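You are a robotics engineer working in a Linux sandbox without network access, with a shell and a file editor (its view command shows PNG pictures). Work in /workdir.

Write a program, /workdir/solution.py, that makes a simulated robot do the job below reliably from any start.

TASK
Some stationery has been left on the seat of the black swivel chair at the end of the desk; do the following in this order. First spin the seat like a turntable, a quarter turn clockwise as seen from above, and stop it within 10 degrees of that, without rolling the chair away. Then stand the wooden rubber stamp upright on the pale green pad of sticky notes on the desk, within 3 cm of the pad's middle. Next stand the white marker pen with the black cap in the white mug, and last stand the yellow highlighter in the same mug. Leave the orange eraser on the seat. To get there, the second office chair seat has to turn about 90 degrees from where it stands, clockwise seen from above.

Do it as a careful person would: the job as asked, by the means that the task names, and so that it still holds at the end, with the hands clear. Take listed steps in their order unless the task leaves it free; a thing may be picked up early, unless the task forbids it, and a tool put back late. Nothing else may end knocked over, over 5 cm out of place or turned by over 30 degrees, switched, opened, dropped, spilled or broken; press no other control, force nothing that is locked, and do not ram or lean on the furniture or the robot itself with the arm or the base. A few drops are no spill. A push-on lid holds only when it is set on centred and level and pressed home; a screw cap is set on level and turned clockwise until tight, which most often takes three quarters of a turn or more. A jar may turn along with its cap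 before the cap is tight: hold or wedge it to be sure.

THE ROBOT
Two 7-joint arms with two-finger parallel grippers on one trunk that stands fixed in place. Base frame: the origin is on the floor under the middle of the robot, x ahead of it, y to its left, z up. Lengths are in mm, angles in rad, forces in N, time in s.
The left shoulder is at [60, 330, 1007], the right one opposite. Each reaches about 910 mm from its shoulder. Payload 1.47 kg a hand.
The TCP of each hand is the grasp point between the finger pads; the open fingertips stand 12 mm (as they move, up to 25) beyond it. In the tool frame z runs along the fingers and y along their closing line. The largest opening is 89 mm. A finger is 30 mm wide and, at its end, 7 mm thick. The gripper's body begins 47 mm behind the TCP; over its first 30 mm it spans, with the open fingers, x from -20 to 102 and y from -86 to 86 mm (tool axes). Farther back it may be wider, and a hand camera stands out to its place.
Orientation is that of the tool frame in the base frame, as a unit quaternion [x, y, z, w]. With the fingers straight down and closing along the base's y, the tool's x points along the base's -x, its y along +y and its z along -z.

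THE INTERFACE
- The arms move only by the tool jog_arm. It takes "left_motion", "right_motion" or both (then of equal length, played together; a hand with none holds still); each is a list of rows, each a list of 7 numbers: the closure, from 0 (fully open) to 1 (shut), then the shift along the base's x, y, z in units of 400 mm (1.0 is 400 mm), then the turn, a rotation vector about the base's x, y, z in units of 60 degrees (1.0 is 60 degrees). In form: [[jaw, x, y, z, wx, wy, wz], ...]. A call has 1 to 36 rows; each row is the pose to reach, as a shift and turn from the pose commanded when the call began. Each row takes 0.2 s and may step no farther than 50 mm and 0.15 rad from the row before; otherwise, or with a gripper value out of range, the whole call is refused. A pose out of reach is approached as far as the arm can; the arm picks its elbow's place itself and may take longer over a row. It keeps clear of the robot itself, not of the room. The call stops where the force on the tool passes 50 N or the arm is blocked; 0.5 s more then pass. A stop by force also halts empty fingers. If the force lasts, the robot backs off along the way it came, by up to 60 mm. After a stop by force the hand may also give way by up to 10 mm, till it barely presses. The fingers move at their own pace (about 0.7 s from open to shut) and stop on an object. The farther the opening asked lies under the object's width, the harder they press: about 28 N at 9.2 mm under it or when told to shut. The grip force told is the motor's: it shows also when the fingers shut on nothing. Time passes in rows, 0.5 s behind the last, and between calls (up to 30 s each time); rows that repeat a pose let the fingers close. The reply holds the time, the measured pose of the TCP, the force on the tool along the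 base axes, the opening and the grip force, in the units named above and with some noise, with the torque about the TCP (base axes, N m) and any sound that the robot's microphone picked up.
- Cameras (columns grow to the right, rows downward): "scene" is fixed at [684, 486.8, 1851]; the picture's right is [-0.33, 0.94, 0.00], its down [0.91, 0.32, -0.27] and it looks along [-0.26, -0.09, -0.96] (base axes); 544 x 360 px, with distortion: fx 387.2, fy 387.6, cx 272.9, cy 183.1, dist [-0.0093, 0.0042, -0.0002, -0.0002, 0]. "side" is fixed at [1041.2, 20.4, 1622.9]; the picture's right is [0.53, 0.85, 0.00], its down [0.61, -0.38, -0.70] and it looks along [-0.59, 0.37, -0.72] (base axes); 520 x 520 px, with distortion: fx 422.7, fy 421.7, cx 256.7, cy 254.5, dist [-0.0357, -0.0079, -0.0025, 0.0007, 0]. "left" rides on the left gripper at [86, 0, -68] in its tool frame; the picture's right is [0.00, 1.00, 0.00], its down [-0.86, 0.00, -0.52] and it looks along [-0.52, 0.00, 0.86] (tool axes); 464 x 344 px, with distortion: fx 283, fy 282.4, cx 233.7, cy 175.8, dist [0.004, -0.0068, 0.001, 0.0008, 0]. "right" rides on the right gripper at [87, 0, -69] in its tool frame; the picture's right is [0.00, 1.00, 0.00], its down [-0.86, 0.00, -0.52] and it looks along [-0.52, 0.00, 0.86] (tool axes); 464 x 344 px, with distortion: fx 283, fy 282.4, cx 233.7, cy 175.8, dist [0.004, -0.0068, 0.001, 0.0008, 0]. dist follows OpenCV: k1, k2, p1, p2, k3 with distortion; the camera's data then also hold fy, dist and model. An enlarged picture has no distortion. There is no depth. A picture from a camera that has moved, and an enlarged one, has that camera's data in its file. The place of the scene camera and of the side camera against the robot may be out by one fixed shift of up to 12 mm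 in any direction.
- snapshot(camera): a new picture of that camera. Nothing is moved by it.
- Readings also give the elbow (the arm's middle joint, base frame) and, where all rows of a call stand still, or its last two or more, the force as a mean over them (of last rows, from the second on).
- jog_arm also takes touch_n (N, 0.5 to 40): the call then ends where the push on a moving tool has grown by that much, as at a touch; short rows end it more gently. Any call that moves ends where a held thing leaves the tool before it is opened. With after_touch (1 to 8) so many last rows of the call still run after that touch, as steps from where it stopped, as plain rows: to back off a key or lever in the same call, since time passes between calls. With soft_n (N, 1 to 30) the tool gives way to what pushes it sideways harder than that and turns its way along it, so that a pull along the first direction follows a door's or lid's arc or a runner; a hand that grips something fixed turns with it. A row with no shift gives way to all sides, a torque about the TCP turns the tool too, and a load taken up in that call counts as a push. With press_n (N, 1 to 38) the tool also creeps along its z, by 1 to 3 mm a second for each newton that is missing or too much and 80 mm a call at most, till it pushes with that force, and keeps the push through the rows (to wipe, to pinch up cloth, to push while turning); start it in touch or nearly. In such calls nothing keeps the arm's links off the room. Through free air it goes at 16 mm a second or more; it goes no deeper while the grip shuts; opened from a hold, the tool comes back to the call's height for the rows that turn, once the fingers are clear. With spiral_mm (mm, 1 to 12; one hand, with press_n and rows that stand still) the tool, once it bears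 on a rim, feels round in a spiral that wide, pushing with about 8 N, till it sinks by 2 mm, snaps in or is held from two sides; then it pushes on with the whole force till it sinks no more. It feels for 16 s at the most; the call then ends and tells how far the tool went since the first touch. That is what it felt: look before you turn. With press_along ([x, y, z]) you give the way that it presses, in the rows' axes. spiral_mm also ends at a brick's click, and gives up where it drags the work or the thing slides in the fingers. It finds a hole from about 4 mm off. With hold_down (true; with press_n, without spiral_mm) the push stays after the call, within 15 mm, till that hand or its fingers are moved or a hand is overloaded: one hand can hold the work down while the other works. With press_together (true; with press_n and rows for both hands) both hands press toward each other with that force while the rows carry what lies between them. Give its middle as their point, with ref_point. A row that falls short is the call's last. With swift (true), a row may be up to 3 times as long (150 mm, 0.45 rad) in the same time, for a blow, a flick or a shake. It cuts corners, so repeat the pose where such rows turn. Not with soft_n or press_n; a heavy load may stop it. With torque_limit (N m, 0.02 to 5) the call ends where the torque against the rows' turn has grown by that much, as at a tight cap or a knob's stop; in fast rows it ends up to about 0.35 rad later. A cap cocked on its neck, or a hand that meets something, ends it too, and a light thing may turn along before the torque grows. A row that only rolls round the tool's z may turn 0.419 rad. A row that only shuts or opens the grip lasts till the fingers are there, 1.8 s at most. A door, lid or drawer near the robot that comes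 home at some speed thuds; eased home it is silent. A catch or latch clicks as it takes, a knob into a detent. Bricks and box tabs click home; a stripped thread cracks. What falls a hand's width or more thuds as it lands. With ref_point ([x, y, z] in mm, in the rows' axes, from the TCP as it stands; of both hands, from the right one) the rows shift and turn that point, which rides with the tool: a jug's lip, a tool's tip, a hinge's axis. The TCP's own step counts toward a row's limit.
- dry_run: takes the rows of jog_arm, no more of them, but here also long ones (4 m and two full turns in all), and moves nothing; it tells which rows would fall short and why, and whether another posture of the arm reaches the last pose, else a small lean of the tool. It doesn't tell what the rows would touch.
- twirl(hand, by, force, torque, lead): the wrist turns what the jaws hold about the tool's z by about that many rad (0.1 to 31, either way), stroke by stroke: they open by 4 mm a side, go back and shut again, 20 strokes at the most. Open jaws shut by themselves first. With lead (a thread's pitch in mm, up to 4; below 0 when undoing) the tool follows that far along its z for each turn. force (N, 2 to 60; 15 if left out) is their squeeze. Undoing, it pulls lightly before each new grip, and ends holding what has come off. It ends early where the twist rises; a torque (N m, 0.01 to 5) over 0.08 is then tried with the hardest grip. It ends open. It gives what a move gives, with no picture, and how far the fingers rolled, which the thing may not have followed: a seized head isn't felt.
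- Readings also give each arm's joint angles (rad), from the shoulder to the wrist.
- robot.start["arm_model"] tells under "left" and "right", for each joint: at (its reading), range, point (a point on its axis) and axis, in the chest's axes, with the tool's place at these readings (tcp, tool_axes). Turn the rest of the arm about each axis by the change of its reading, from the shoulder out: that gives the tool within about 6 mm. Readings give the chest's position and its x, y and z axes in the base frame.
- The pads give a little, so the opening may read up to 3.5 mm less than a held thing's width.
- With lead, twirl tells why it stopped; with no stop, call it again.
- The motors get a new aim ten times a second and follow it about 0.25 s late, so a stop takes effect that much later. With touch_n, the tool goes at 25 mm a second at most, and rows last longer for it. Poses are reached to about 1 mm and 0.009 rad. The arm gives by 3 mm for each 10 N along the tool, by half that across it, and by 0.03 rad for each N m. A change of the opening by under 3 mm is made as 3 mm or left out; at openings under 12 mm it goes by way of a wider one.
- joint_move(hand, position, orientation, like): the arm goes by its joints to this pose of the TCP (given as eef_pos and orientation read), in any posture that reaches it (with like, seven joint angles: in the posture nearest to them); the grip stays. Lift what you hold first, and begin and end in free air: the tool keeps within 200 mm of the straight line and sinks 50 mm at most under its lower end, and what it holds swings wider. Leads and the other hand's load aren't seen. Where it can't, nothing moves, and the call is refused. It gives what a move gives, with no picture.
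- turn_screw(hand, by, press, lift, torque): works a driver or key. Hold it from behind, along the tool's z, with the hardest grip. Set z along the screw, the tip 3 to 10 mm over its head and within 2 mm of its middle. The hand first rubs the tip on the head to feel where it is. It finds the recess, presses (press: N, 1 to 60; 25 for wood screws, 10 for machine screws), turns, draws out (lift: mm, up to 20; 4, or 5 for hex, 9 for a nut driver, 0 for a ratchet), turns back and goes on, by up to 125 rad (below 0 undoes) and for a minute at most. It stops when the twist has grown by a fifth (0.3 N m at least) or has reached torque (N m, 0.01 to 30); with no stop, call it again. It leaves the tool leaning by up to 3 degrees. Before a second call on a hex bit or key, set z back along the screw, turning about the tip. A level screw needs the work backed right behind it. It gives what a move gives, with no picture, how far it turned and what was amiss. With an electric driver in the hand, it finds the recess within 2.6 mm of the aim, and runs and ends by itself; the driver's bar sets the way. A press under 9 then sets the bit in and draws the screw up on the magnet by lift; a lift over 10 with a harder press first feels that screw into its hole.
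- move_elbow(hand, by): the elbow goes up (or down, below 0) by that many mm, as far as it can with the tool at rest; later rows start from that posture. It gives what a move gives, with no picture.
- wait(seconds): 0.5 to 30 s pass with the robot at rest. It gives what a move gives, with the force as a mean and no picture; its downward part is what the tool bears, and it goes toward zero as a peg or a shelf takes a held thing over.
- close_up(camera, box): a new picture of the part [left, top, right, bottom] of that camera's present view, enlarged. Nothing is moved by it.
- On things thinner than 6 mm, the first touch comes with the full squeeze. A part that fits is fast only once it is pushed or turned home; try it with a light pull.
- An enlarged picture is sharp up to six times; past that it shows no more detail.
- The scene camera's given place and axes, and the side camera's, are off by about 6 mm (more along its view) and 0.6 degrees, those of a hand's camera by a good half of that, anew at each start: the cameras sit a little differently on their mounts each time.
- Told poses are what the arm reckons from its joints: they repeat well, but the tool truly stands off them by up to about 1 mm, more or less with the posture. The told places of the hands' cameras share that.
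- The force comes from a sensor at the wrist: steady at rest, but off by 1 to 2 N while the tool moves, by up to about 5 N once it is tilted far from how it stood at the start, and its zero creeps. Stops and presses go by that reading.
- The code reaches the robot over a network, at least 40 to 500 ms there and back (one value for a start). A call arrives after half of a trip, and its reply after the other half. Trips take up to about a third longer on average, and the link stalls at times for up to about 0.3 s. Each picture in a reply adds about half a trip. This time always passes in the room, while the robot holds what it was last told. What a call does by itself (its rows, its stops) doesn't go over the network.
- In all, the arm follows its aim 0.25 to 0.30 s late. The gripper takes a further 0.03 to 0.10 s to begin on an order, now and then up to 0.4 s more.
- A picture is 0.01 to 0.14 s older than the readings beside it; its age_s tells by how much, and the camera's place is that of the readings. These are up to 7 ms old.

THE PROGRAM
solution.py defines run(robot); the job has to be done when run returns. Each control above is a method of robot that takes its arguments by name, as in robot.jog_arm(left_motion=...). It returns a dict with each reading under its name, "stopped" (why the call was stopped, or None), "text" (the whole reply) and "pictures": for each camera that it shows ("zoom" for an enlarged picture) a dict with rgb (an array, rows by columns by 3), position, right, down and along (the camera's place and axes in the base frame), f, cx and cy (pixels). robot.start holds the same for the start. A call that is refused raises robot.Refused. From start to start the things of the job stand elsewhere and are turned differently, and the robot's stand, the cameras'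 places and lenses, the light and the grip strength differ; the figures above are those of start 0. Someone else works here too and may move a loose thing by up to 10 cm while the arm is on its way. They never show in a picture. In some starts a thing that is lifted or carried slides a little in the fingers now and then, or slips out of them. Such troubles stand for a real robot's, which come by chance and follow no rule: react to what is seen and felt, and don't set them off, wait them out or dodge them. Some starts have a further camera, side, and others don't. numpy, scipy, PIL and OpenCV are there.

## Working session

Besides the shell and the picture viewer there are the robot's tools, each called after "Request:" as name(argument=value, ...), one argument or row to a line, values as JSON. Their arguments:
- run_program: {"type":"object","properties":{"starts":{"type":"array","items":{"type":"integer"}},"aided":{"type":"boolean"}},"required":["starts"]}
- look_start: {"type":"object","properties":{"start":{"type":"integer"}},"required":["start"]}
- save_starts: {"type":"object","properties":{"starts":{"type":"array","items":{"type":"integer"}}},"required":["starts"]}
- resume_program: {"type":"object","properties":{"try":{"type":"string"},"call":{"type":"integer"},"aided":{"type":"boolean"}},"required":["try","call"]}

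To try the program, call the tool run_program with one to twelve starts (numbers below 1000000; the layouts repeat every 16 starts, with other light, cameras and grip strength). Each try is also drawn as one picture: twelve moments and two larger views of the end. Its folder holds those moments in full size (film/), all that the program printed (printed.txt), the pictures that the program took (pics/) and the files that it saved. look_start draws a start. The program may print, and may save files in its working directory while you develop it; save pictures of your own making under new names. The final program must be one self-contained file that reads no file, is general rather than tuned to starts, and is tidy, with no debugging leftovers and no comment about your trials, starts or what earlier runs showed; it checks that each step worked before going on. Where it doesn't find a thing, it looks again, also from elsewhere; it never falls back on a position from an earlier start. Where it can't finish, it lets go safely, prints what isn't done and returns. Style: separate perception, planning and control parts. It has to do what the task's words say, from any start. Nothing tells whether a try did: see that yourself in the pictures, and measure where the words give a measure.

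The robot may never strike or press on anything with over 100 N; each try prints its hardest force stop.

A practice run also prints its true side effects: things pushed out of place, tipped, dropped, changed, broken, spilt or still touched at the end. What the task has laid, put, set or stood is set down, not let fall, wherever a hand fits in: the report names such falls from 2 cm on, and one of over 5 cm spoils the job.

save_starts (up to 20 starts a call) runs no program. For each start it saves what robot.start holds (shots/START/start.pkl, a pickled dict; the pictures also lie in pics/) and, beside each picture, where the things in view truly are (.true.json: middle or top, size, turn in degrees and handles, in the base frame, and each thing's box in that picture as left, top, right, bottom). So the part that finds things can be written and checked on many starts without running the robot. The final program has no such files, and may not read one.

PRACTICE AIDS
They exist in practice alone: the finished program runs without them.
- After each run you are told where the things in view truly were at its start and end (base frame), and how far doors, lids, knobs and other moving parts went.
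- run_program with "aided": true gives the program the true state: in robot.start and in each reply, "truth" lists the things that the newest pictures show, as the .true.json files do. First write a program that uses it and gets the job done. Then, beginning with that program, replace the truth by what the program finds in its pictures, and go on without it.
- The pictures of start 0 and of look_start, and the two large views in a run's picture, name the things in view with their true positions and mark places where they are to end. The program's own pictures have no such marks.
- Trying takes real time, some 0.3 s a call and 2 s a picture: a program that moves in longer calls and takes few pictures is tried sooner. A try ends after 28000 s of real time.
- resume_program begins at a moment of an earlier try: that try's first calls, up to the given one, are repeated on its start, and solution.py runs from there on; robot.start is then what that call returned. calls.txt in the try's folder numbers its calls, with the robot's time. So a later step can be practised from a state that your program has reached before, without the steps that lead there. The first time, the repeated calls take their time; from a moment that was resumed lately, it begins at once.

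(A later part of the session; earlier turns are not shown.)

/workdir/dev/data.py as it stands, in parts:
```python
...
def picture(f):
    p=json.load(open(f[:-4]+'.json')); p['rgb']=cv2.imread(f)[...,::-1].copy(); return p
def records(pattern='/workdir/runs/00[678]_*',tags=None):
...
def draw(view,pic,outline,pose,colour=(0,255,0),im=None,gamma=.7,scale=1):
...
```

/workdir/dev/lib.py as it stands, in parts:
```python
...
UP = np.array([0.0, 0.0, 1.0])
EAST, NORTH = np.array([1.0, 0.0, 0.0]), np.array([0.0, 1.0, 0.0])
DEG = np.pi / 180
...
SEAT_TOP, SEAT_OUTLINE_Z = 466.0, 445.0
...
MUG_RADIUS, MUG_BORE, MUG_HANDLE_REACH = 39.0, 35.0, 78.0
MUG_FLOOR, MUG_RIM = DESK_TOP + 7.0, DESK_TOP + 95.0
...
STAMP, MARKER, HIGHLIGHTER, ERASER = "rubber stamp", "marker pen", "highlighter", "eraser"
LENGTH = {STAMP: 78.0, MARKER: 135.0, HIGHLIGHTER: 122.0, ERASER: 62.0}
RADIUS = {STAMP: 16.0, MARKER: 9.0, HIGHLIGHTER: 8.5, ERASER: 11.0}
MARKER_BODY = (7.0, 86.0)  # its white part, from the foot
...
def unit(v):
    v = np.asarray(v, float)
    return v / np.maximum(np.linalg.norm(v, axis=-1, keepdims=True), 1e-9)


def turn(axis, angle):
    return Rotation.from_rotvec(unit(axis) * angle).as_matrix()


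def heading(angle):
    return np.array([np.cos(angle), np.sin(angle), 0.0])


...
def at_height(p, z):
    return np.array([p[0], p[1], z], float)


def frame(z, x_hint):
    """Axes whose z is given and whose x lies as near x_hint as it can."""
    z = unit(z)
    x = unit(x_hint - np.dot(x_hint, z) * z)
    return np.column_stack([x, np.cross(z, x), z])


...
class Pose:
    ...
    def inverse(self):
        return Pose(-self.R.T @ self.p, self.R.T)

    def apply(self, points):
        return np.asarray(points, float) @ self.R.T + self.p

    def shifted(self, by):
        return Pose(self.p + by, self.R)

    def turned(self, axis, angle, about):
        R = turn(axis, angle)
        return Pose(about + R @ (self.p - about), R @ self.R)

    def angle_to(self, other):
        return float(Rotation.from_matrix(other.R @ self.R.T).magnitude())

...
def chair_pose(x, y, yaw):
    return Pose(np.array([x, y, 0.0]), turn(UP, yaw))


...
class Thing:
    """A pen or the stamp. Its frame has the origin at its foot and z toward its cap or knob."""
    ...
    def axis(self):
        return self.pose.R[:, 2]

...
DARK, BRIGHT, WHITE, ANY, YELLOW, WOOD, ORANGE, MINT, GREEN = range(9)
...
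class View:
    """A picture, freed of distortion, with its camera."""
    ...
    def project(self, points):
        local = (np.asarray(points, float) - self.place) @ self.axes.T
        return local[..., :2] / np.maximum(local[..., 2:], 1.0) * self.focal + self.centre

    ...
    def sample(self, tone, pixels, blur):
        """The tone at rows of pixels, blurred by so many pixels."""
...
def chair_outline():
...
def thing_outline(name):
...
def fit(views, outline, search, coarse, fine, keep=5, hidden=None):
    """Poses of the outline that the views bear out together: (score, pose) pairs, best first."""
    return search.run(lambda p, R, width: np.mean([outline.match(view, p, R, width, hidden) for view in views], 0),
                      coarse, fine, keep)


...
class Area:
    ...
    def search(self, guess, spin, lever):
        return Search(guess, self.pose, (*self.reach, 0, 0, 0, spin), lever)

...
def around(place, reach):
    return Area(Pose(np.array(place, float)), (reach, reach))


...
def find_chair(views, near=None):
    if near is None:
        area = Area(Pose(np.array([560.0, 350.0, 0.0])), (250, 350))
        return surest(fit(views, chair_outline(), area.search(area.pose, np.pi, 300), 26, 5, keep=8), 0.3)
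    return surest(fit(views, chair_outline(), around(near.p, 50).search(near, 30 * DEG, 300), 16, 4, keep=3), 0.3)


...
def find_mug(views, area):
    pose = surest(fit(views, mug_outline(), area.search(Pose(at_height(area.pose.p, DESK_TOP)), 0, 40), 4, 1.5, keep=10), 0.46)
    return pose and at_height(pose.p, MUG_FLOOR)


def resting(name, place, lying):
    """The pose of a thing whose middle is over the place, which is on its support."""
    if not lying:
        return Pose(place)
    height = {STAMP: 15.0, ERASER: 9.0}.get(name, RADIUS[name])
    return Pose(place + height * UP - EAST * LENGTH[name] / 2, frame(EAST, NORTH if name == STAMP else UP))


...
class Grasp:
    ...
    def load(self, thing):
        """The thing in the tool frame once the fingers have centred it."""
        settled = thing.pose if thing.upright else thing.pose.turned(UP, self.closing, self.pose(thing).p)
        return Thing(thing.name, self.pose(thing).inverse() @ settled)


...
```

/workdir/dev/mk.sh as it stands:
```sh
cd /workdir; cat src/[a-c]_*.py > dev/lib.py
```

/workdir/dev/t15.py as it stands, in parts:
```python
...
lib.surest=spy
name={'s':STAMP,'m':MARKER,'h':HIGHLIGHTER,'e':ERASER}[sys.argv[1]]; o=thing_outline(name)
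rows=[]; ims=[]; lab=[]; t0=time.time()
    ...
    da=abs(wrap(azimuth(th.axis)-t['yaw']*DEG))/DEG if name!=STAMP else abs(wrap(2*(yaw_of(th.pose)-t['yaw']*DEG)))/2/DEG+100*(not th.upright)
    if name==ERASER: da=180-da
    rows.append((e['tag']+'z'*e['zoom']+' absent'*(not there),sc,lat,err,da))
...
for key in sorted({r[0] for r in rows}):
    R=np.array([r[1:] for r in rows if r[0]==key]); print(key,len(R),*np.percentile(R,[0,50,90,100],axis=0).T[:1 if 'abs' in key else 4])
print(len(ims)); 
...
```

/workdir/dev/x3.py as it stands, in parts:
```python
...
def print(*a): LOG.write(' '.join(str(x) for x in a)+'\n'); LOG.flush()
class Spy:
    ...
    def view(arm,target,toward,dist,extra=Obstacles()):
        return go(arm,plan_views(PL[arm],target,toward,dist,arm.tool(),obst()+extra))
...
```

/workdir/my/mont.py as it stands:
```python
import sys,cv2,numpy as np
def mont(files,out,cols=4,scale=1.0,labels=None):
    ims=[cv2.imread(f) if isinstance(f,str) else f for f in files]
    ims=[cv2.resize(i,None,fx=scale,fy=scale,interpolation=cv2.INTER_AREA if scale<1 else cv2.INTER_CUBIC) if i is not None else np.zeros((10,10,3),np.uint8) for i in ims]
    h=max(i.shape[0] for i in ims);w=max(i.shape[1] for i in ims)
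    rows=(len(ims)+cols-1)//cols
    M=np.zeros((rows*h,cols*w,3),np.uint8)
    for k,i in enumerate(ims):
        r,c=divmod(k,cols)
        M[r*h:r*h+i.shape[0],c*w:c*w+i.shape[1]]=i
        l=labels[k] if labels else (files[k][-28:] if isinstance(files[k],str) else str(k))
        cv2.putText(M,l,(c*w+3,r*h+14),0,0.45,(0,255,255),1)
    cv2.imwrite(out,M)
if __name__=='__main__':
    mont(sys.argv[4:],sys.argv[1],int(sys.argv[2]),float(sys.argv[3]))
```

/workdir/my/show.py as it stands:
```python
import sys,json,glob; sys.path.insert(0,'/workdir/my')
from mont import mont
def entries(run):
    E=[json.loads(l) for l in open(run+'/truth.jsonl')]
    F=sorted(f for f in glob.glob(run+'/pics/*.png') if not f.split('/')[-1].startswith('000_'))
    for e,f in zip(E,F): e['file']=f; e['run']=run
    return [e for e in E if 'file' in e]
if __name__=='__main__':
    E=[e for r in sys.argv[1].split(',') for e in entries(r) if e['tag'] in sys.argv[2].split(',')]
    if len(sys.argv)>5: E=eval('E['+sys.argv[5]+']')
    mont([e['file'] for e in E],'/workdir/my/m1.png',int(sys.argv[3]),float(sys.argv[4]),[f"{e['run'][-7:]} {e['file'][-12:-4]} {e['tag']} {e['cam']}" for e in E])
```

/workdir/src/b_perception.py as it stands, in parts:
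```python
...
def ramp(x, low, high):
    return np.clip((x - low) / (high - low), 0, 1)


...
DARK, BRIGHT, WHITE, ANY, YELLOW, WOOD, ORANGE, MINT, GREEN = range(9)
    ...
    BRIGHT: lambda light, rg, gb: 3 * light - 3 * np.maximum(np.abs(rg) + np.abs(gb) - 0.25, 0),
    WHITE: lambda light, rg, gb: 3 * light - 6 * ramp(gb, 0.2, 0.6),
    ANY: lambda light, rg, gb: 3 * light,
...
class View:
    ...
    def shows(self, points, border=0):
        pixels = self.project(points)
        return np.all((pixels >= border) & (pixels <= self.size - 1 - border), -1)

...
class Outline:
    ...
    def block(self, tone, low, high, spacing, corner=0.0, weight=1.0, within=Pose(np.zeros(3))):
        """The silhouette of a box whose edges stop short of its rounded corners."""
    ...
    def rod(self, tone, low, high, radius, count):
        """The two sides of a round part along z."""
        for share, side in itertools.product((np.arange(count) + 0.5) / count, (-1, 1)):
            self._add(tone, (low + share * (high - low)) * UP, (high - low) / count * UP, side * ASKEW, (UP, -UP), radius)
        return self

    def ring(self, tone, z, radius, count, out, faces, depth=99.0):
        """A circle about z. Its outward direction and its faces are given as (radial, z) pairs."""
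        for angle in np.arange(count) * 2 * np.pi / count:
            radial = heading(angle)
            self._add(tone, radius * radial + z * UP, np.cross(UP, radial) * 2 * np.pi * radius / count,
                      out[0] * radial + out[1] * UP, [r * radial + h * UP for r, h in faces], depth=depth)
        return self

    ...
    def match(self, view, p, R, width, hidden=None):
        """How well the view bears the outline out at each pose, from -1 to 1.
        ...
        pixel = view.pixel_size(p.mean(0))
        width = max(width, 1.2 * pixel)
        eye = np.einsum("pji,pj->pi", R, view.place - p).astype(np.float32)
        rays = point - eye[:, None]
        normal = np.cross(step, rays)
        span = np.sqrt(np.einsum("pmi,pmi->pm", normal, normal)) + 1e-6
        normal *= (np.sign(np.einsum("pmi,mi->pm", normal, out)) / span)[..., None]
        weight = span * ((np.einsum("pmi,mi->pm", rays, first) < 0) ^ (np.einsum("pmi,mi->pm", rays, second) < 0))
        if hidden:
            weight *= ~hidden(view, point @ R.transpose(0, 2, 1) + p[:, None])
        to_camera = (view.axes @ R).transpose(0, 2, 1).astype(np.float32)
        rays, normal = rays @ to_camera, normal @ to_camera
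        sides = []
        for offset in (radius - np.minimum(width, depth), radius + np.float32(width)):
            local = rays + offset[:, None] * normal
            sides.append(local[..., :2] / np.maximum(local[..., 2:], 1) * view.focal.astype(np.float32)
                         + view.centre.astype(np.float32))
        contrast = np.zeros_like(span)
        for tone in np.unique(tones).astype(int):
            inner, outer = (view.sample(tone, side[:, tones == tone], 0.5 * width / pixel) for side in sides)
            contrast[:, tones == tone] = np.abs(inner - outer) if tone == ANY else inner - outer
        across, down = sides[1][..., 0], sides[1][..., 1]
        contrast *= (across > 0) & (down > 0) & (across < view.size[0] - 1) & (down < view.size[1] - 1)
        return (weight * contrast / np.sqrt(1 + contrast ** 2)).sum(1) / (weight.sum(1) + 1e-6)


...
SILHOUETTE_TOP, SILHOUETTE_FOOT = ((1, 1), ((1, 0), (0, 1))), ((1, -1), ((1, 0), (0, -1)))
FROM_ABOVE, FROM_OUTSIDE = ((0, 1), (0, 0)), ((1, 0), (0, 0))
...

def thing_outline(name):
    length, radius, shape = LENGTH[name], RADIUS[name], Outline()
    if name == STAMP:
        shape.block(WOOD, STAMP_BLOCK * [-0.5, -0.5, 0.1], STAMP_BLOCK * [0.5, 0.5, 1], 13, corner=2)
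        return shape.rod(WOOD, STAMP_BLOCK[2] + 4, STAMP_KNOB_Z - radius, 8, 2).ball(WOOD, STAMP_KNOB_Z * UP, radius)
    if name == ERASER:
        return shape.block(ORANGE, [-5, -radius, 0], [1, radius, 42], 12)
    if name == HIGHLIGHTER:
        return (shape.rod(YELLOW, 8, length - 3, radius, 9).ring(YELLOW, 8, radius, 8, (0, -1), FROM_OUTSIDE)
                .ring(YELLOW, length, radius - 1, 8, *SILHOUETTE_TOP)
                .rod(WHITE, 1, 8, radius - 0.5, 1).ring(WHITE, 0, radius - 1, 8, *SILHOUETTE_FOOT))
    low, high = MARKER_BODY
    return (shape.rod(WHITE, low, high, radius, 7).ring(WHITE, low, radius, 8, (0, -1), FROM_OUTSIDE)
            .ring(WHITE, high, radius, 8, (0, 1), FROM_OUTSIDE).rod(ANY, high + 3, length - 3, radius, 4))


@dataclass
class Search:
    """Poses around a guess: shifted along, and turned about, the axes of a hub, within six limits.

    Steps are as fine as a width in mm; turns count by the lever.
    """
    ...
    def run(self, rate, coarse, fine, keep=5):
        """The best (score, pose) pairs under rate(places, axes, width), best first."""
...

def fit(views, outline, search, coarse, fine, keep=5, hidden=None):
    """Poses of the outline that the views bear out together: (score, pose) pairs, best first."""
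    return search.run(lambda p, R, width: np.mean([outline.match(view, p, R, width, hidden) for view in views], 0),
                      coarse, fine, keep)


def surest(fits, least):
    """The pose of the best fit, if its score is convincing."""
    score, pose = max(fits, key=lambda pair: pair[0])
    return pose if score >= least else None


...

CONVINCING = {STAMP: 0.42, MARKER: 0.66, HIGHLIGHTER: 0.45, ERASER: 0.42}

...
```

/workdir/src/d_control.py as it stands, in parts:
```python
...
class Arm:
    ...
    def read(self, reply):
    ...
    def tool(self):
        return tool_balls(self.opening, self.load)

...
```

```bash
cd /workdir && python3 - <<'E'
s=open('src/b_perception.py').read()
s=s.replace("return shape.block(ORANGE, [-5, -radius, 0], [1, radius, 42], 12)","return (shape.block(ORANGE, [-5, -radius, 0], [1, radius, 40], 12)\n                .block(WHITE, [-5, -radius, 40], [1, radius, length], 12, weight=0.5))")
open('src/b_perception.py','w').write(s)
E
cd dev; sh mk.sh; cd /workdir/dev; sed -i 's/    if name==ERASER: da=180-da/    if name==ERASER: da=min(da,180-da)/; s/rows.append((e\[.tag.\]\(.*\),sc,lat,err,da))/rows.append((e["tag"]\1,sc,lat,err,da,sc-max([f[0] for f in last["all"] if f[1].R[:,2]@th.axis<0]+[0])))/; s/else 4\])/else 5])/' t15.py; (python3 t15.py m survey,hover 1 > o1) &  (python3 t15.py e survey 1 > o2); wait; cat o1 o2
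```

```text
marker pen 124 0.6060851639316928 score lat err angle
hover 26 [0.81 0.86 0.93 0.94] [0.35 3.39 4.4  5.34] [ 1.07  4.11  8.18 11.84] [0.09 0.81 1.22 1.45] [0.03 0.08 0.11 0.11]
hoverz 26 [0.8  0.85 0.91 0.95] [0.27 3.16 4.14 5.03] [ 1.01  3.72  7.38 11.77] [0.05 0.51 1.21 1.98] [0.02 0.09 0.11 0.15]
survey 48 [0.76 0.86 0.91 0.92] [0.06 2.76 5.28 6.17] [ 1.02  4.53  7.65 40.61] [  0.04   1.51   2.94 179.36] [0.   0.08 0.12 0.19]
survey absent 24 [0.44 0.5  0.59 0.65]
3
eraser 72 0.5523999465836419 score lat err angle
survey 72 [0.6  0.68 0.73 0.76] [0.01 2.13 3.92 6.27] [ 0.82  4.54  6.57 11.2 ] [0.   0.75 2.55 4.05] [0.09 0.17 0.2  0.22]
0
```

View /workdir/my/m_m.png

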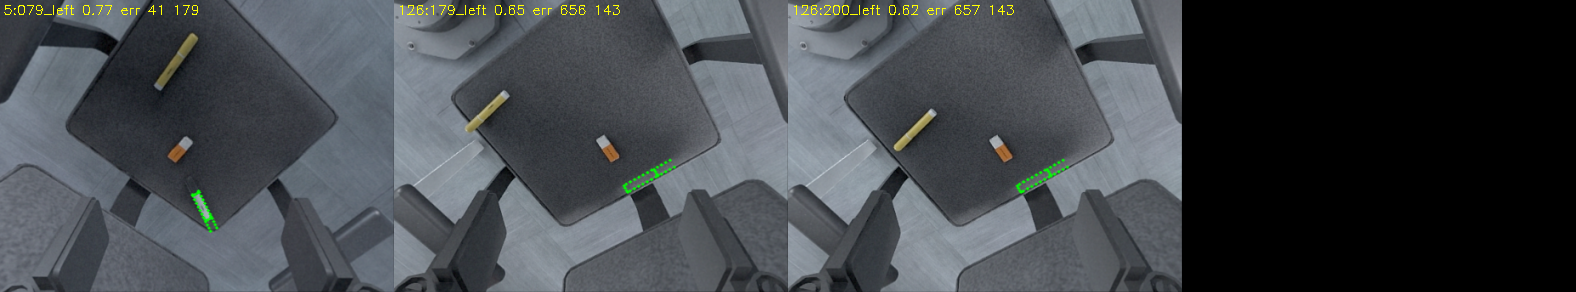

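```bash
cd /workdir/dev; cat > t18.py <<'E'
from lib import *
from data import *
def streak(view,pose,low,high):
    side=unit(np.cross(pose.R[:,2],view.place-pose.p))
    pts=pose.p+np.linspace(low,high,16)[:,None,None]*pose.R[:,2]+np.linspace(-15,15,31)[:,None]*side
    L=view.sample(ANY,view.project(pts),0.6)
    g=np.gradient(cv2.GaussianBlur(L,(0,0),1.0),axis=1)
    return np.abs(np.median(g,0)).mean()
rows=[]
for e in records(tags=('hover','survey')):
    if e['cam']!='left' or MARKER not in e['seen']: continue
    t=e['T'][MARKER]; tr=np.array(t['centre'])
    if tr[2]>510: continue
    if e['tag']=='hover' and np.linalg.norm((tr-e['state']['left_eef_pos'])[:2])>70: continue
    v=View(picture(e['file']))
    g=resting(MARKER,at_height(tr,SEAT_TOP),True).turned(UP,t['yaw']*DEG,tr)
    sc,pose=fit([v],thing_outline(MARKER),around(tr,14).search(g,.1,45),4,2,keep=1)[0]
    a,b=streak(v,pose,96,128),streak(v,pose,-35,-5)
    rows.append((e['tag']+'z'*e['zoom'],a,b,a/b,e['id']))
for key in sorted({r[0] for r in rows}):
    R=np.array([r[1:4] for r in rows if r[0]==key]); print(key,len(R),*np.percentile(R,[0,10,50,90,100],axis=0).T.round(3))
print([(r[0],r[4],round(r[3],2)) for r in rows if r[3]<1.6])
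E
python3 t18.py
```

```text
hover 26 [0.1  0.12 0.17 0.25 0.36] [0.01 0.01 0.02 0.03 0.04] [ 4.82  5.43 10.01 16.63 25.47]
hoverz 26 [0.11 0.12 0.17 0.26 0.43] [0.01 0.01 0.02 0.06 0.07] [ 3.    4.01  9.75 15.5  25.01]
survey 48 [0.06 0.07 0.11 0.18 0.21] [0.01 0.01 0.02 0.02 0.04] [ 3.23  4.29  6.61 15.4  27.22]
surveyz 48 [0.07 0.08 0.13 0.21 0.27] [0.01 0.01 0.02 0.03 0.04] [ 3.62  4.56  6.64 12.9  31.21]
[]
```

```bash
cd /workdir && python3 - <<'E'
s=open('src/b_perception.py').read()
s=s.replace("WHITE: lambda light, rg, gb: 3 * light - 6 * ramp(gb, 0.2, 0.6)","WHITE: lambda light, rg, gb: 1.7 * light - 3.5 * ramp(gb, 0.2, 0.6)")
s=s.replace('def thing_outline(name):','def thing_outline(name, on_seat):')
a=s.index('    low, high = MARKER_BODY\n    return (shape.rod(WHITE'); b=s.index('@dataclass\nclass Search')
s=s[:a]+'''    low, high = MARKER_BODY
    if on_seat:
        return (shape.rod(WHITE, low, high, radius, 7).ring(WHITE, low, radius, 8, (0, -1), FROM_OUTSIDE)
                .ring(WHITE, high, radius, 8, (0, 1), FROM_OUTSIDE))
    return (shape.rod(BRIGHT, low, high, radius - 0.5, 7).ring(BRIGHT, low, radius, 8, (0, -1), FROM_OUTSIDE)
            .ring(BRIGHT, high, radius, 8, (0, 1), FROM_OUTSIDE)
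            .rod(DARK, high + 2, length - 2, radius + 0.5, 5).ring(DARK, length, radius, 8, *SILHOUETTE_TOP))


'''+s[b:]
a=s.index('CONVINCING =')
s=s[:a]+'''def cap_forward(view, marker):
    """The marker's pose, turned about its white body if the cap's faint streak lies at the other end."""
    def streak(pose):
        across = unit(np.cross(pose.R[:, 2], view.place - pose.p))
        strip = pose.apply(np.linspace(MARKER_BODY[1] + 10, LENGTH[MARKER] - 7, 16)[:, None, None] * UP)
        light = view.sample(ANY, view.project(strip + np.linspace(-15, 15, 31)[:, None] * across), 0.6)
        return np.abs(np.median(np.gradient(cv2.GaussianBlur(light, (0, 0), 1.0), axis=1), 0)).mean()

    return max(marker, marker.turned(UP, np.pi, marker.apply(np.mean(MARKER_BODY) * UP)), key=streak)


CONVINCING = {STAMP: 0.42, MARKER: 0.58, HIGHLIGHTER: 0.45, ERASER: 0.48}


def find_resting(views, name, area):
    """The thing, if it lies on the area or, for the stamp, stands there."""
    support, fits = area.pose.p[2], []
    for lying in (True, False)[:1 + (name == STAMP)]:
        search = area.search(resting(name, area.pose.p, lying), np.pi if lying else np.pi / 2, LENGTH[name] / 3)
        fits += fit(views, thing_outline(name, support == SEAT_TOP), search, 8, 2, keep=6)
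    pose = surest(fits, CONVINCING[name])
    if pose and name == MARKER and support == SEAT_TOP:
        pose = cap_forward(views[-1], pose)
    return pose and Thing(name, pose, support)


def find_held(views, load, tool):
    """The load in the tool's frame, which may have slid and swung between the fingers."""
    def by_fingers(view, points):
        local = tool.inverse().apply(points)
        return (np.abs(local[..., 0]) < 17) & (local[..., 2] < 27)

    search = Search(tool @ load.pose, tool, (24, 0, 14, 0, 30 * DEG, 0), 0.8 * LENGTH[load.name])
    pose = surest(fit(views, thing_outline(load.name, False), search, 6, 1.5, keep=4, hidden=by_fingers), 0.3)
    return pose and Thing(load.name, tool.inverse() @ pose)


def find_in_mug(views, name, mug):
    """A pen that stands on the mug's floor, either way up, and leans within its rim."""
    def by_wall(view, points):
        depth = np.maximum(MUG_RIM - points[..., 2:], 0)
        crossing = points + (view.place - points) * depth / (view.place[2] - points[..., 2:])
        return (depth[..., 0] > 0) & (np.linalg.norm((crossing - mug)[..., :2], axis=-1) > MUG_BORE - 3)

    length, outline, fits = LENGTH[name], thing_outline(name, False), []
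    play = MUG_BORE - RADIUS[name] + 6
    for guess in (Pose(mug), Pose(mug + length * UP, turn(EAST, np.pi))):
        def rate(p, R, width):
            axes = R[:, :, 2] * guess.R[2, 2]
            feet = p - axes * (guess.p[2] - mug[2])
            at_rim = feet + axes * (MUG_RIM - MUG_FLOOR) / axes[:, 2:]
            astray = np.maximum(*(np.linalg.norm((points - mug)[:, :2], axis=1) for points in (feet, at_rim)))
            return np.mean([outline.match(view, p, R, width, by_wall) for view in views], 0) - ramp(astray, play, play + 20)

        fits += Search(guess, Pose(mug), (play, play, 0, 32 * DEG, 32 * DEG, 0), 70).run(rate, 8, 2, keep=4)
    pose = surest(fits, 0.3)
    return pose and Thing(name, pose, MUG_FLOOR)


def bareness(view, places, radius=85.0):
    """For each place on the desk, whether nothing shows within the radius."""
    disc = np.array([r * heading(a) for r in np.linspace(0, radius, 9) for a in np.arange(0, 2 * np.pi, 0.2)])
    points = places[:, None] + disc
    rough = sum(np.abs(view.sample(tone, view.project(points), 1.0) - view.sample(tone, view.project(points), 5.0))
                for tone in (ANY, YELLOW)).max(1)
    return view.shows(points).all(1) & (rough < 0.3)
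'''
open('src/b_perception.py','w').write(s)
E
cd dev; sh mk.sh; cd /workdir/dev; sed -i 's/o=thing_outline(name)/o=thing_outline(name,True)/' t15.py; cat > t19.py <<'E'
import lib
from lib import *
from data import *
import time,sys
last={}
def spy(fits,least):
    last['s'],last['p']=max(fits,key=lambda p:p[0]); last['all']=fits; return last['p']
lib.surest=spy
rng=np.random.default_rng(0); rows=[]; ims=[]; lab=[]; t0=time.time()
for e in records(tags=('over',)):
    if e['cam']!='right' or not e['zoom']: continue
    st=e['state']; tool=Pose(np.array(st['left_eef_pos']),Rotation.from_quat(st['left_orientation']).as_matrix())
    name=min((STAMP,MARKER,HIGHLIGHTER),key=lambda n:np.linalg.norm(np.array(e['T'][n]['centre'])-tool.p)); t=e['T'][name]; c=np.array(t['centre'])
    if np.linalg.norm(c-tool.p)>80 or name not in e['seen']: continue
    if name==STAMP:
        up=unit(tool.p+5*tool.R[:,2]-c) if t['tilt']>4 else UP; R=frame(up,heading(t['yaw']*DEG))
    else:
        up=max([np.cos(t['tilt']*DEG)*heading(t['yaw']*DEG)+s*np.sin(t['tilt']*DEG)*UP for s in (1,-1)],key=lambda a:abs(a@unit(tool.p-c))); R=frame(up,EAST)
    true=Thing(name,Pose(c-up*LENGTH[name]/2,R))
    g=(tool.inverse()@true.pose).turned(NORTH,rng.uniform(-.22,.22),np.zeros(3)).shifted(rng.uniform(-1,1,3)*[10,0,5])
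    p=picture(e['file']); v=View(p); got=find_held([v],Thing(name,g),tool); w=Thing(name,tool@got.pose)
    foot=lambda th: min(th.pose.p,th.pose.apply([0,0,LENGTH[name]]),key=lambda p:p[2])
    d=foot(w)-foot(true); ang=np.arccos(min(1,w.axis@true.axis))/DEG
    rows.append((name,last['s'],np.linalg.norm(d[:2]),abs(d[2]),ang))
    if last['s']<.35 or np.linalg.norm(d[:2])>8 or abs(d[2])>10 or ang>5: ims.append(draw(v,p,thing_outline(name,False),w.pose)); lab.append('%s %.2f xy %.0f z %.0f a %.0f'%(e['id'],*rows[-1][1:]))
print((time.time()-t0)/len(rows),'score xy z ang')
for key in sorted({r[0] for r in rows}):
    R=np.array([r[1:] for r in rows if r[0]==key]); print(key,len(R),*np.percentile(R,[0,50,90,100],axis=0).T)
print(len(ims))
if ims: mont(ims[:15],'../my/m1.png',5,.8,lab)
E
(python3 t15.py m survey,hover,near 1 > o1 &  python3 t19.py > o2; wait); cat o1 o2
```

```text
marker pen 150 0.4672195847829183 score lat err angle
hover 26 [0.82 0.89 0.92 0.92] [0.5  3.54 4.53 5.72] [ 0.73  4.09  7.99 11.95] [0.   0.37 0.77 0.96] [0.   0.01 0.02 0.02]
hoverz 26 [0.8  0.9  0.91 0.93] [0.22 3.36 4.25 5.52] [ 1.25  4.19  7.52 12.2 ] [0.03 0.41 0.73 0.9 ] [0.   0.01 0.02 0.02]
near 26 [0.7  0.8  0.87 0.87] [0.06 3.03 4.47 5.49] [ 0.52  6.1  11.17 18.94] [0.   0.35 0.9  1.14] [0.   0.02 0.03 0.04]
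survey 48 [0.68 0.89 0.92 0.94] [0.16 3.25 6.   6.43] [ 1.29  4.37  8.02 44.08] [  0.     0.37   1.38 178.47] [0.   0.   0.01 0.07]
survey absent 24 [0.32 0.35 0.44 0.55]
4
0.08698534574665007 score xy z ang
highlighter 20 [0.34 0.61 0.78 0.81] [ 2.62 18.96 23.9  30.51] [ 0.6   5.24 13.75 17.36] [ 5.43 16.78 20.17 21.96]
marker pen 20 [0.25 0.3  0.51 0.52] [ 0.19 11.   65.18 69.67] [ 0.82 10.26 32.99 36.59] [ 0.19  7.28 33.25 41.01]
rubber stamp 21 [0.36 0.45 0.61 0.71] [ 0.15  2.99  8.37 15.07] [0.06 2.84 7.19 9.29] [ 0.31  6.35 15.33 23.74]
52
```

View /workdir/my/m1.png

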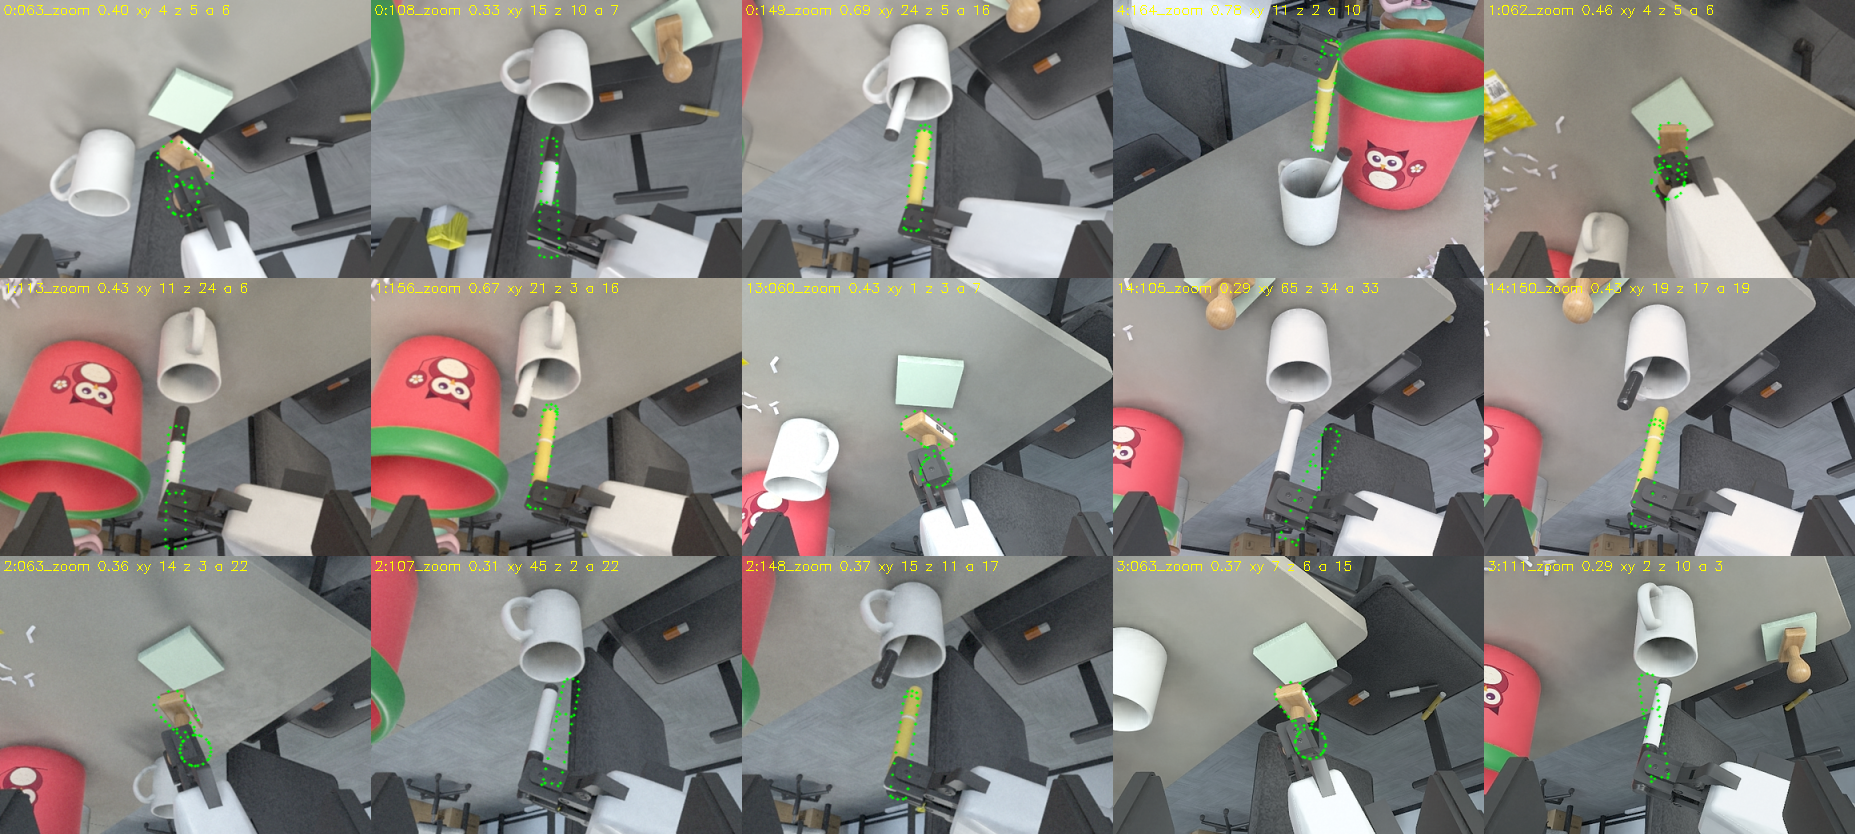

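```bash
cd /workdir && python3 - <<'E'
s=open('src/b_perception.py').read()
s=s.replace('''        if hidden:
            weight *= ~hidden(view, point @ R.transpose(0, 2, 1) + p[:, None])
''','')
s=s.replace('''        return (weight * contrast / np''','''        if hidden:
            contrast *= ~hidden(view, point @ R.transpose(0, 2, 1) + p[:, None])
        return (weight * contrast / np''')
a=s.index('def fit('); b=s.index('def surest')
s=s[:a]+'''def fit(views, outline, search, coarse, fine, keep=5, hidden=None, doubt=lambda p, R: 0):
    """Poses of the outline that the views bear out together, less the doubt in them: (score, pose) pairs."""
    def rate(p, R, width):
        return np.mean([outline.match(view, p, R, width, hidden) for view in views], 0) - doubt(p, R)

    return search.run(rate, coarse, fine, keep)


'''+s[b:]
a=s.index('def find_held'); b=s.index('def bareness')
s=s[:a]+'''def find_held(views, load, tool):
    """The load in the tool's frame, which may have slid and swung between the fingers."""
    guess, grip = tool @ load.pose, load.pose.inverse().p

    def by_fingers(view, points):
        local = tool.inverse().apply(points)
        return (np.abs(local[..., 0]) < 17) & (local[..., 2] < 27) & (abs(tool.inverse().apply(view.place)[1]) > 50)

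    def doubt(p, R):
        return 0.0002 * np.sum((p + R @ grip - tool.p) ** 2, 1) + 0.1 * np.sum((R[:, :, 2] - guess.R[:, 2]) ** 2, 1)

    search = Search(guess, tool, (20, 4, 14, 0, 35 * DEG, 0), 0.8 * LENGTH[load.name])
    pose = surest(fit(views, thing_outline(load.name, False), search, 5, 1.5, 4, by_fingers, doubt), 0.2)
    return pose and Thing(load.name, tool.inverse() @ pose)


def find_in_mug(views, name, mug):
    """A pen that stands on the mug's floor, either way up, and leans within its rim."""
    length, play = LENGTH[name], MUG_BORE - RADIUS[name] + 6

    def by_wall(view, points):
        depth = np.maximum(MUG_RIM - points[..., 2:], 0)
        crossing = points + (view.place - points) * depth / (view.place[2] - points[..., 2:])
        return (depth[..., 0] > 0) & (np.linalg.norm((crossing - mug)[..., :2], axis=-1) > MUG_BORE - 3)

    def doubt(p, R):
        levels = [p + R[:, :, 2] * (z - p[:, 2:]) / R[:, 2:, 2] for z in (MUG_FLOOR, MUG_RIM)]
        return ramp(np.linalg.norm((np.array(levels) - mug)[..., :2], axis=-1).max(0), play, play + 20)

    fits = []
    for guess in (Pose(mug), Pose(mug + length * UP, turn(EAST, np.pi))):
        search = Search(guess, Pose(mug), (play, play, 0, 32 * DEG, 32 * DEG, 0), 70)
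        fits += fit(views, thing_outline(name, False), search, 8, 2, 4, by_wall, doubt)
    pose = surest(fits, 0.2)
    return pose and Thing(name, pose, MUG_FLOOR)


'''+s[b:]
open('src/b_perception.py','w').write(s)
E
cd dev; sh mk.sh; cd /workdir/dev; cat > t19.py <<'E'
import lib,re
from lib import *
from data import *
import time,sys
last={}
def spy(fits,least):
    last['s'],last['p']=max(fits,key=lambda p:p[0]); last['all']=fits; return last['p']
lib.surest=spy
rng=np.random.default_rng(0); rows=[]; ims=[]; lab=[]; t0=time.time()
E=records(tags=('over',)); both=sys.argv[1]=='both'
for k,e in enumerate(E):
    if e['cam']!='right' or not e['zoom']: continue
    st=e['state']; tool=Pose(np.array(st['left_eef_pos']),Rotation.from_quat(st['left_orientation']).as_matrix())
    name=min((STAMP,MARKER,HIGHLIGHTER),key=lambda n:np.linalg.norm(np.array(e['T'][n]['centre'])-tool.p)); t=e['T'][name]; c=np.array(t['centre'])
    if np.linalg.norm(c-tool.p)>80 or name not in e['seen']: continue
    cl=tool.inverse().apply(c); A=np.array([tool.R@[np.cos(a),0,np.sin(a)] for a in np.arange(0,6.28,.005)])
    if name==STAMP:
        up=unit(tool.p+5*tool.R[:,2]-c) if t['tilt']>4 else UP; Rs=[frame(up,heading(t['yaw']*DEG))]
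    else:
        A=A[np.abs(np.arcsin(A[:,2])/DEG-t['tilt'])<.3]
        if not len(A): continue
        P=c+A*(45 if name==MARKER else 49); up=A[np.abs((P-tool.p)@tool.R[:,2]-14).argmin()]; Rs=[frame(up,EAST),frame(-up,EAST)]
    p=picture(e['file']); v=View(p); vs=[v]+([View(picture(E[k-2]['file']))] if both else []); res=[]
    sw,sh=rng.uniform(-.22,.22),rng.uniform(-1,1,3)*[8,0,5]
    for R in Rs:
        true=Thing(name,Pose(c-R[:,2]*LENGTH[name]/2,R))
        g=(tool.inverse()@true.pose).turned(NORTH,sw,np.zeros(3)).shifted(sh)
        got=find_held(vs,Thing(name,g),tool); res.append((last['s'],Thing(name,tool@got.pose),true))
    sc,w,true=max(res,key=lambda r:r[0])
    foot=lambda th: min(th.pose.p,th.pose.apply([0,0,LENGTH[name]]),key=lambda p:p[2])
    d=foot(w)-foot(true); ang=np.arccos(min(1,w.axis@true.axis))/DEG
    rows.append((name,sc,np.linalg.norm(d[:2]),abs(d[2]),ang))
    if sc<.25 or np.linalg.norm(d[:2])>9 or abs(d[2])>12 or ang>8: ims+=[draw(v,p,thing_outline(name,False),w.pose)]; lab.append('%s %.2f xy %.0f z %.0f a %.0f'%(e['id'],*rows[-1][1:]))
print(sys.argv[1],(time.time()-t0)/len(rows),'score xy z ang')
for key in sorted({r[0] for r in rows}):
    R=np.array([r[1:] for r in rows if r[0]==key]); print(key,len(R),*np.percentile(R,[0,50,90,100],axis=0).T)
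print(len(ims))
if ims: mont(ims[:15],f'../my/m_{sys.argv[1]}.png',5,.8,lab)
E
(python3 t19.py both > o1 &  python3 t19.py one > o2; wait); cat o1 o2
```

```text
both 0.3687894900639852 score xy z ang
highlighter 19 [0.38 0.52 0.58 0.6 ] [ 0.75  4.39 18.35 24.3 ] [0.08 4.13 7.18 9.11] [ 0.07  1.26 14.5  17.35]
marker pen 20 [0.31 0.49 0.56 0.62] [ 2.02  4.18 20.95 40.7 ] [0.2  1.49 4.44 5.34] [ 0.23  1.07  9.62 14.36]
rubber stamp 21 [0.24 0.31 0.37 0.44] [1.22 3.38 5.73 6.63] [ 0.07  2.71  8.77 10.63] [ 0.02  2.9   7.62 14.1 ]
14
one 0.182107945283254 score xy z ang
highlighter 19 [0.49 0.61 0.66 0.68] [ 1.01  4.33 19.94 24.52] [0.01 3.63 5.89 8.65] [ 0.04  0.97 15.48 18.02]
marker pen 20 [0.34 0.63 0.68 0.72] [ 0.11  3.89 18.57 30.26] [0.23 2.37 4.19 6.65] [ 0.05  0.73 13.46 18.86]
rubber stamp 21 [0.21 0.25 0.37 0.44] [ 0.53  4.26  5.79 18.52] [0.63 4.55 7.42 9.83] [ 0.08  3.97  6.84 24.26]
19
```

View /workdir/my/m_both.png

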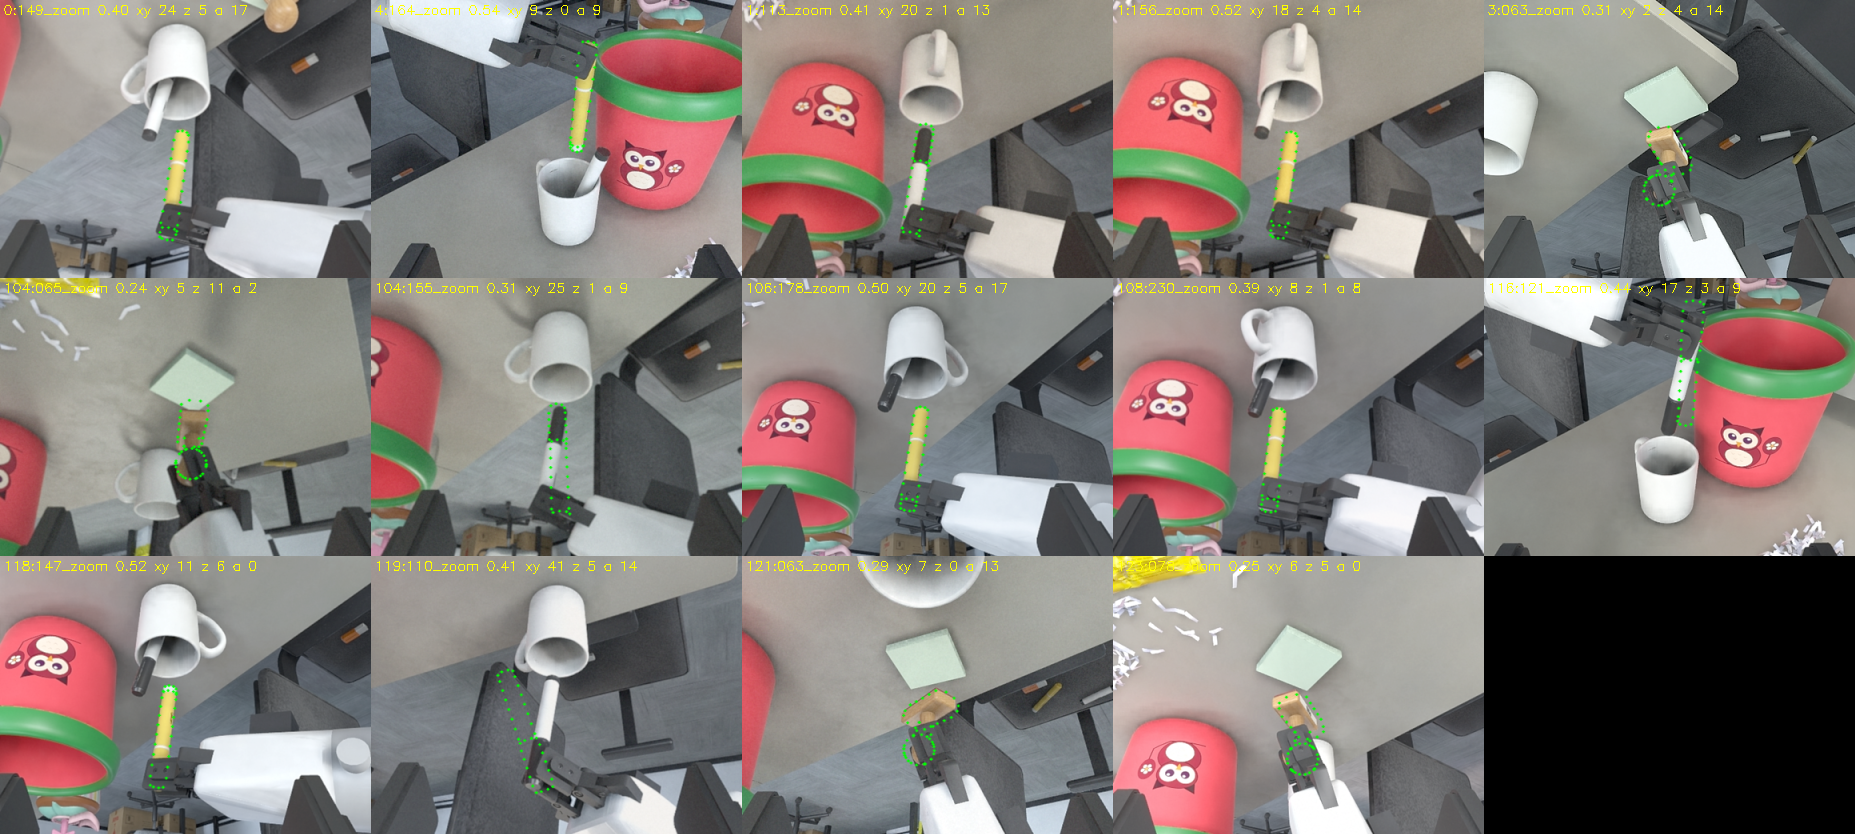

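```bash
cd /workdir/dev; cat > t20.py <<'E'
import lib,re
from lib import *
from data import *
import time,sys
last={}
def spy(fits,least):
    last['s'],last['p']=max(fits,key=lambda p:p[0]); last['all']=fits; return last['p']
lib.surest=spy
rows=[]; ims=[]; lab=[]; t0=time.time()
if sys.argv[1]=='mug':
  E=records(tags=('placed','target'))
  for k,e in enumerate(E):
    if e['cam']!='right' or not e['zoom']: continue
    p=picture(e['file']); v=View(p); tr=at_height(np.array(e['T']['mug']['centre'])-19*heading(e['T']['mug']['yaw']*DEG),MUG_FLOOR)
    if not v.shows(tr+90*UP,60): continue
    mug=find_mug([v],around(tr,100)); ms=last['s']; rows.append(('mug',ms,np.linalg.norm(mug-tr),0))
    for name in (MARKER,HIGHLIGHTER):
        c=np.array(e['T'][name]['centre']); there=np.linalg.norm(c-tr)<90
        th=find_in_mug([v],name,mug); sc=last['s']; err=np.linalg.norm(th.middle-c)
        rows.append((name+' absent'*(not there),sc,err*there,there*abs(np.arcsin(abs(th.axis[2]))/DEG-e['T'][name]['tilt'])))
        if (there and (sc<.25 or err>18)) or (not there and sc>.25): ims.append(draw(v,p,thing_outline(name,False),th.pose)); lab.append('%s %s %.2f err %.0f'%(e['id'],name[:3],sc,err))
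else:
  for e in records(tags=('survey','armrest'))[::1]:
    if e['zoom']: continue
    p=picture(e['file']); v=View(p); C=e['T']['second office chair seat']; pv=C['pivot']; tr=chair_pose(pv[0],pv[1],(C['now']-90)*DEG)
    c=find_chair([v],tr.turned(UP,.15,tr.p).shifted([10,-10,0])); sc=last['s']; err=np.linalg.norm(c.p-tr.p); a=c.angle_to(tr)/DEG
    rows.append((e['tag'],sc,err,a))
    if sc<.3 or err>15 or a>2.5: ims.append(draw(v,p,chair_outline(),c)); lab.append('%s %.2f err %.0f %.1f'%(e['id'],sc,err,a))
print(sys.argv[1],(time.time()-t0)/len(rows),'score err ang')
for key in sorted({r[0] for r in rows}):
    R=np.array([r[1:] for r in rows if r[0]==key]); print(key,len(R),*np.percentile(R,[0,10,50,90,100],axis=0).T)
print(len(ims))
if ims: mont(ims[:15],f'../my/m_{sys.argv[1]}.png',5,.8,lab)
E
(python3 t20.py mug > o1 &  python3 t20.py chair > o2; wait); cat o1 o2
```

```text
mug 0.3465428502936112 score err ang
highlighter 20 [0.18 0.21 0.29 0.36 0.55] [ 4.3   6.51 10.77 12.74 14.47] [ 0.43  0.61  1.94  7.47 38.36]
highlighter absent 75 [0.05 0.06 0.09 0.16 0.2 ] [0. 0. 0. 0. 0.] [0. 0. 0. 0. 0.]
marker pen 63 [0.24 0.35 0.43 0.51 0.58] [ 2.46  3.7   7.58 13.57 26.3 ] [ 0.    0.52  2.79 10.58 35.98]
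marker pen absent 32 [0.08 0.13 0.2  0.23 0.25] [0. 0. 0. 0. 0.] [0. 0. 0. 0. 0.]
mug 95 [0.52 0.57 0.63 0.69 0.72] [0.39 1.   4.2  6.16 9.81] [0. 0. 0. 0. 0.]
8
chair 0.14687240620454153 score err ang
armrest 24 [0.07 0.08 0.13 0.2  0.23] [ 3.68  6.5  20.53 51.31 65.39] [ 0.04  0.14 14.36 38.57 38.59]
survey 72 [0.38 0.44 0.5  0.61 0.63] [ 0.91  1.75  4.93  9.91 13.88] [0.   0.04 0.23 0.91 1.86]
24
```

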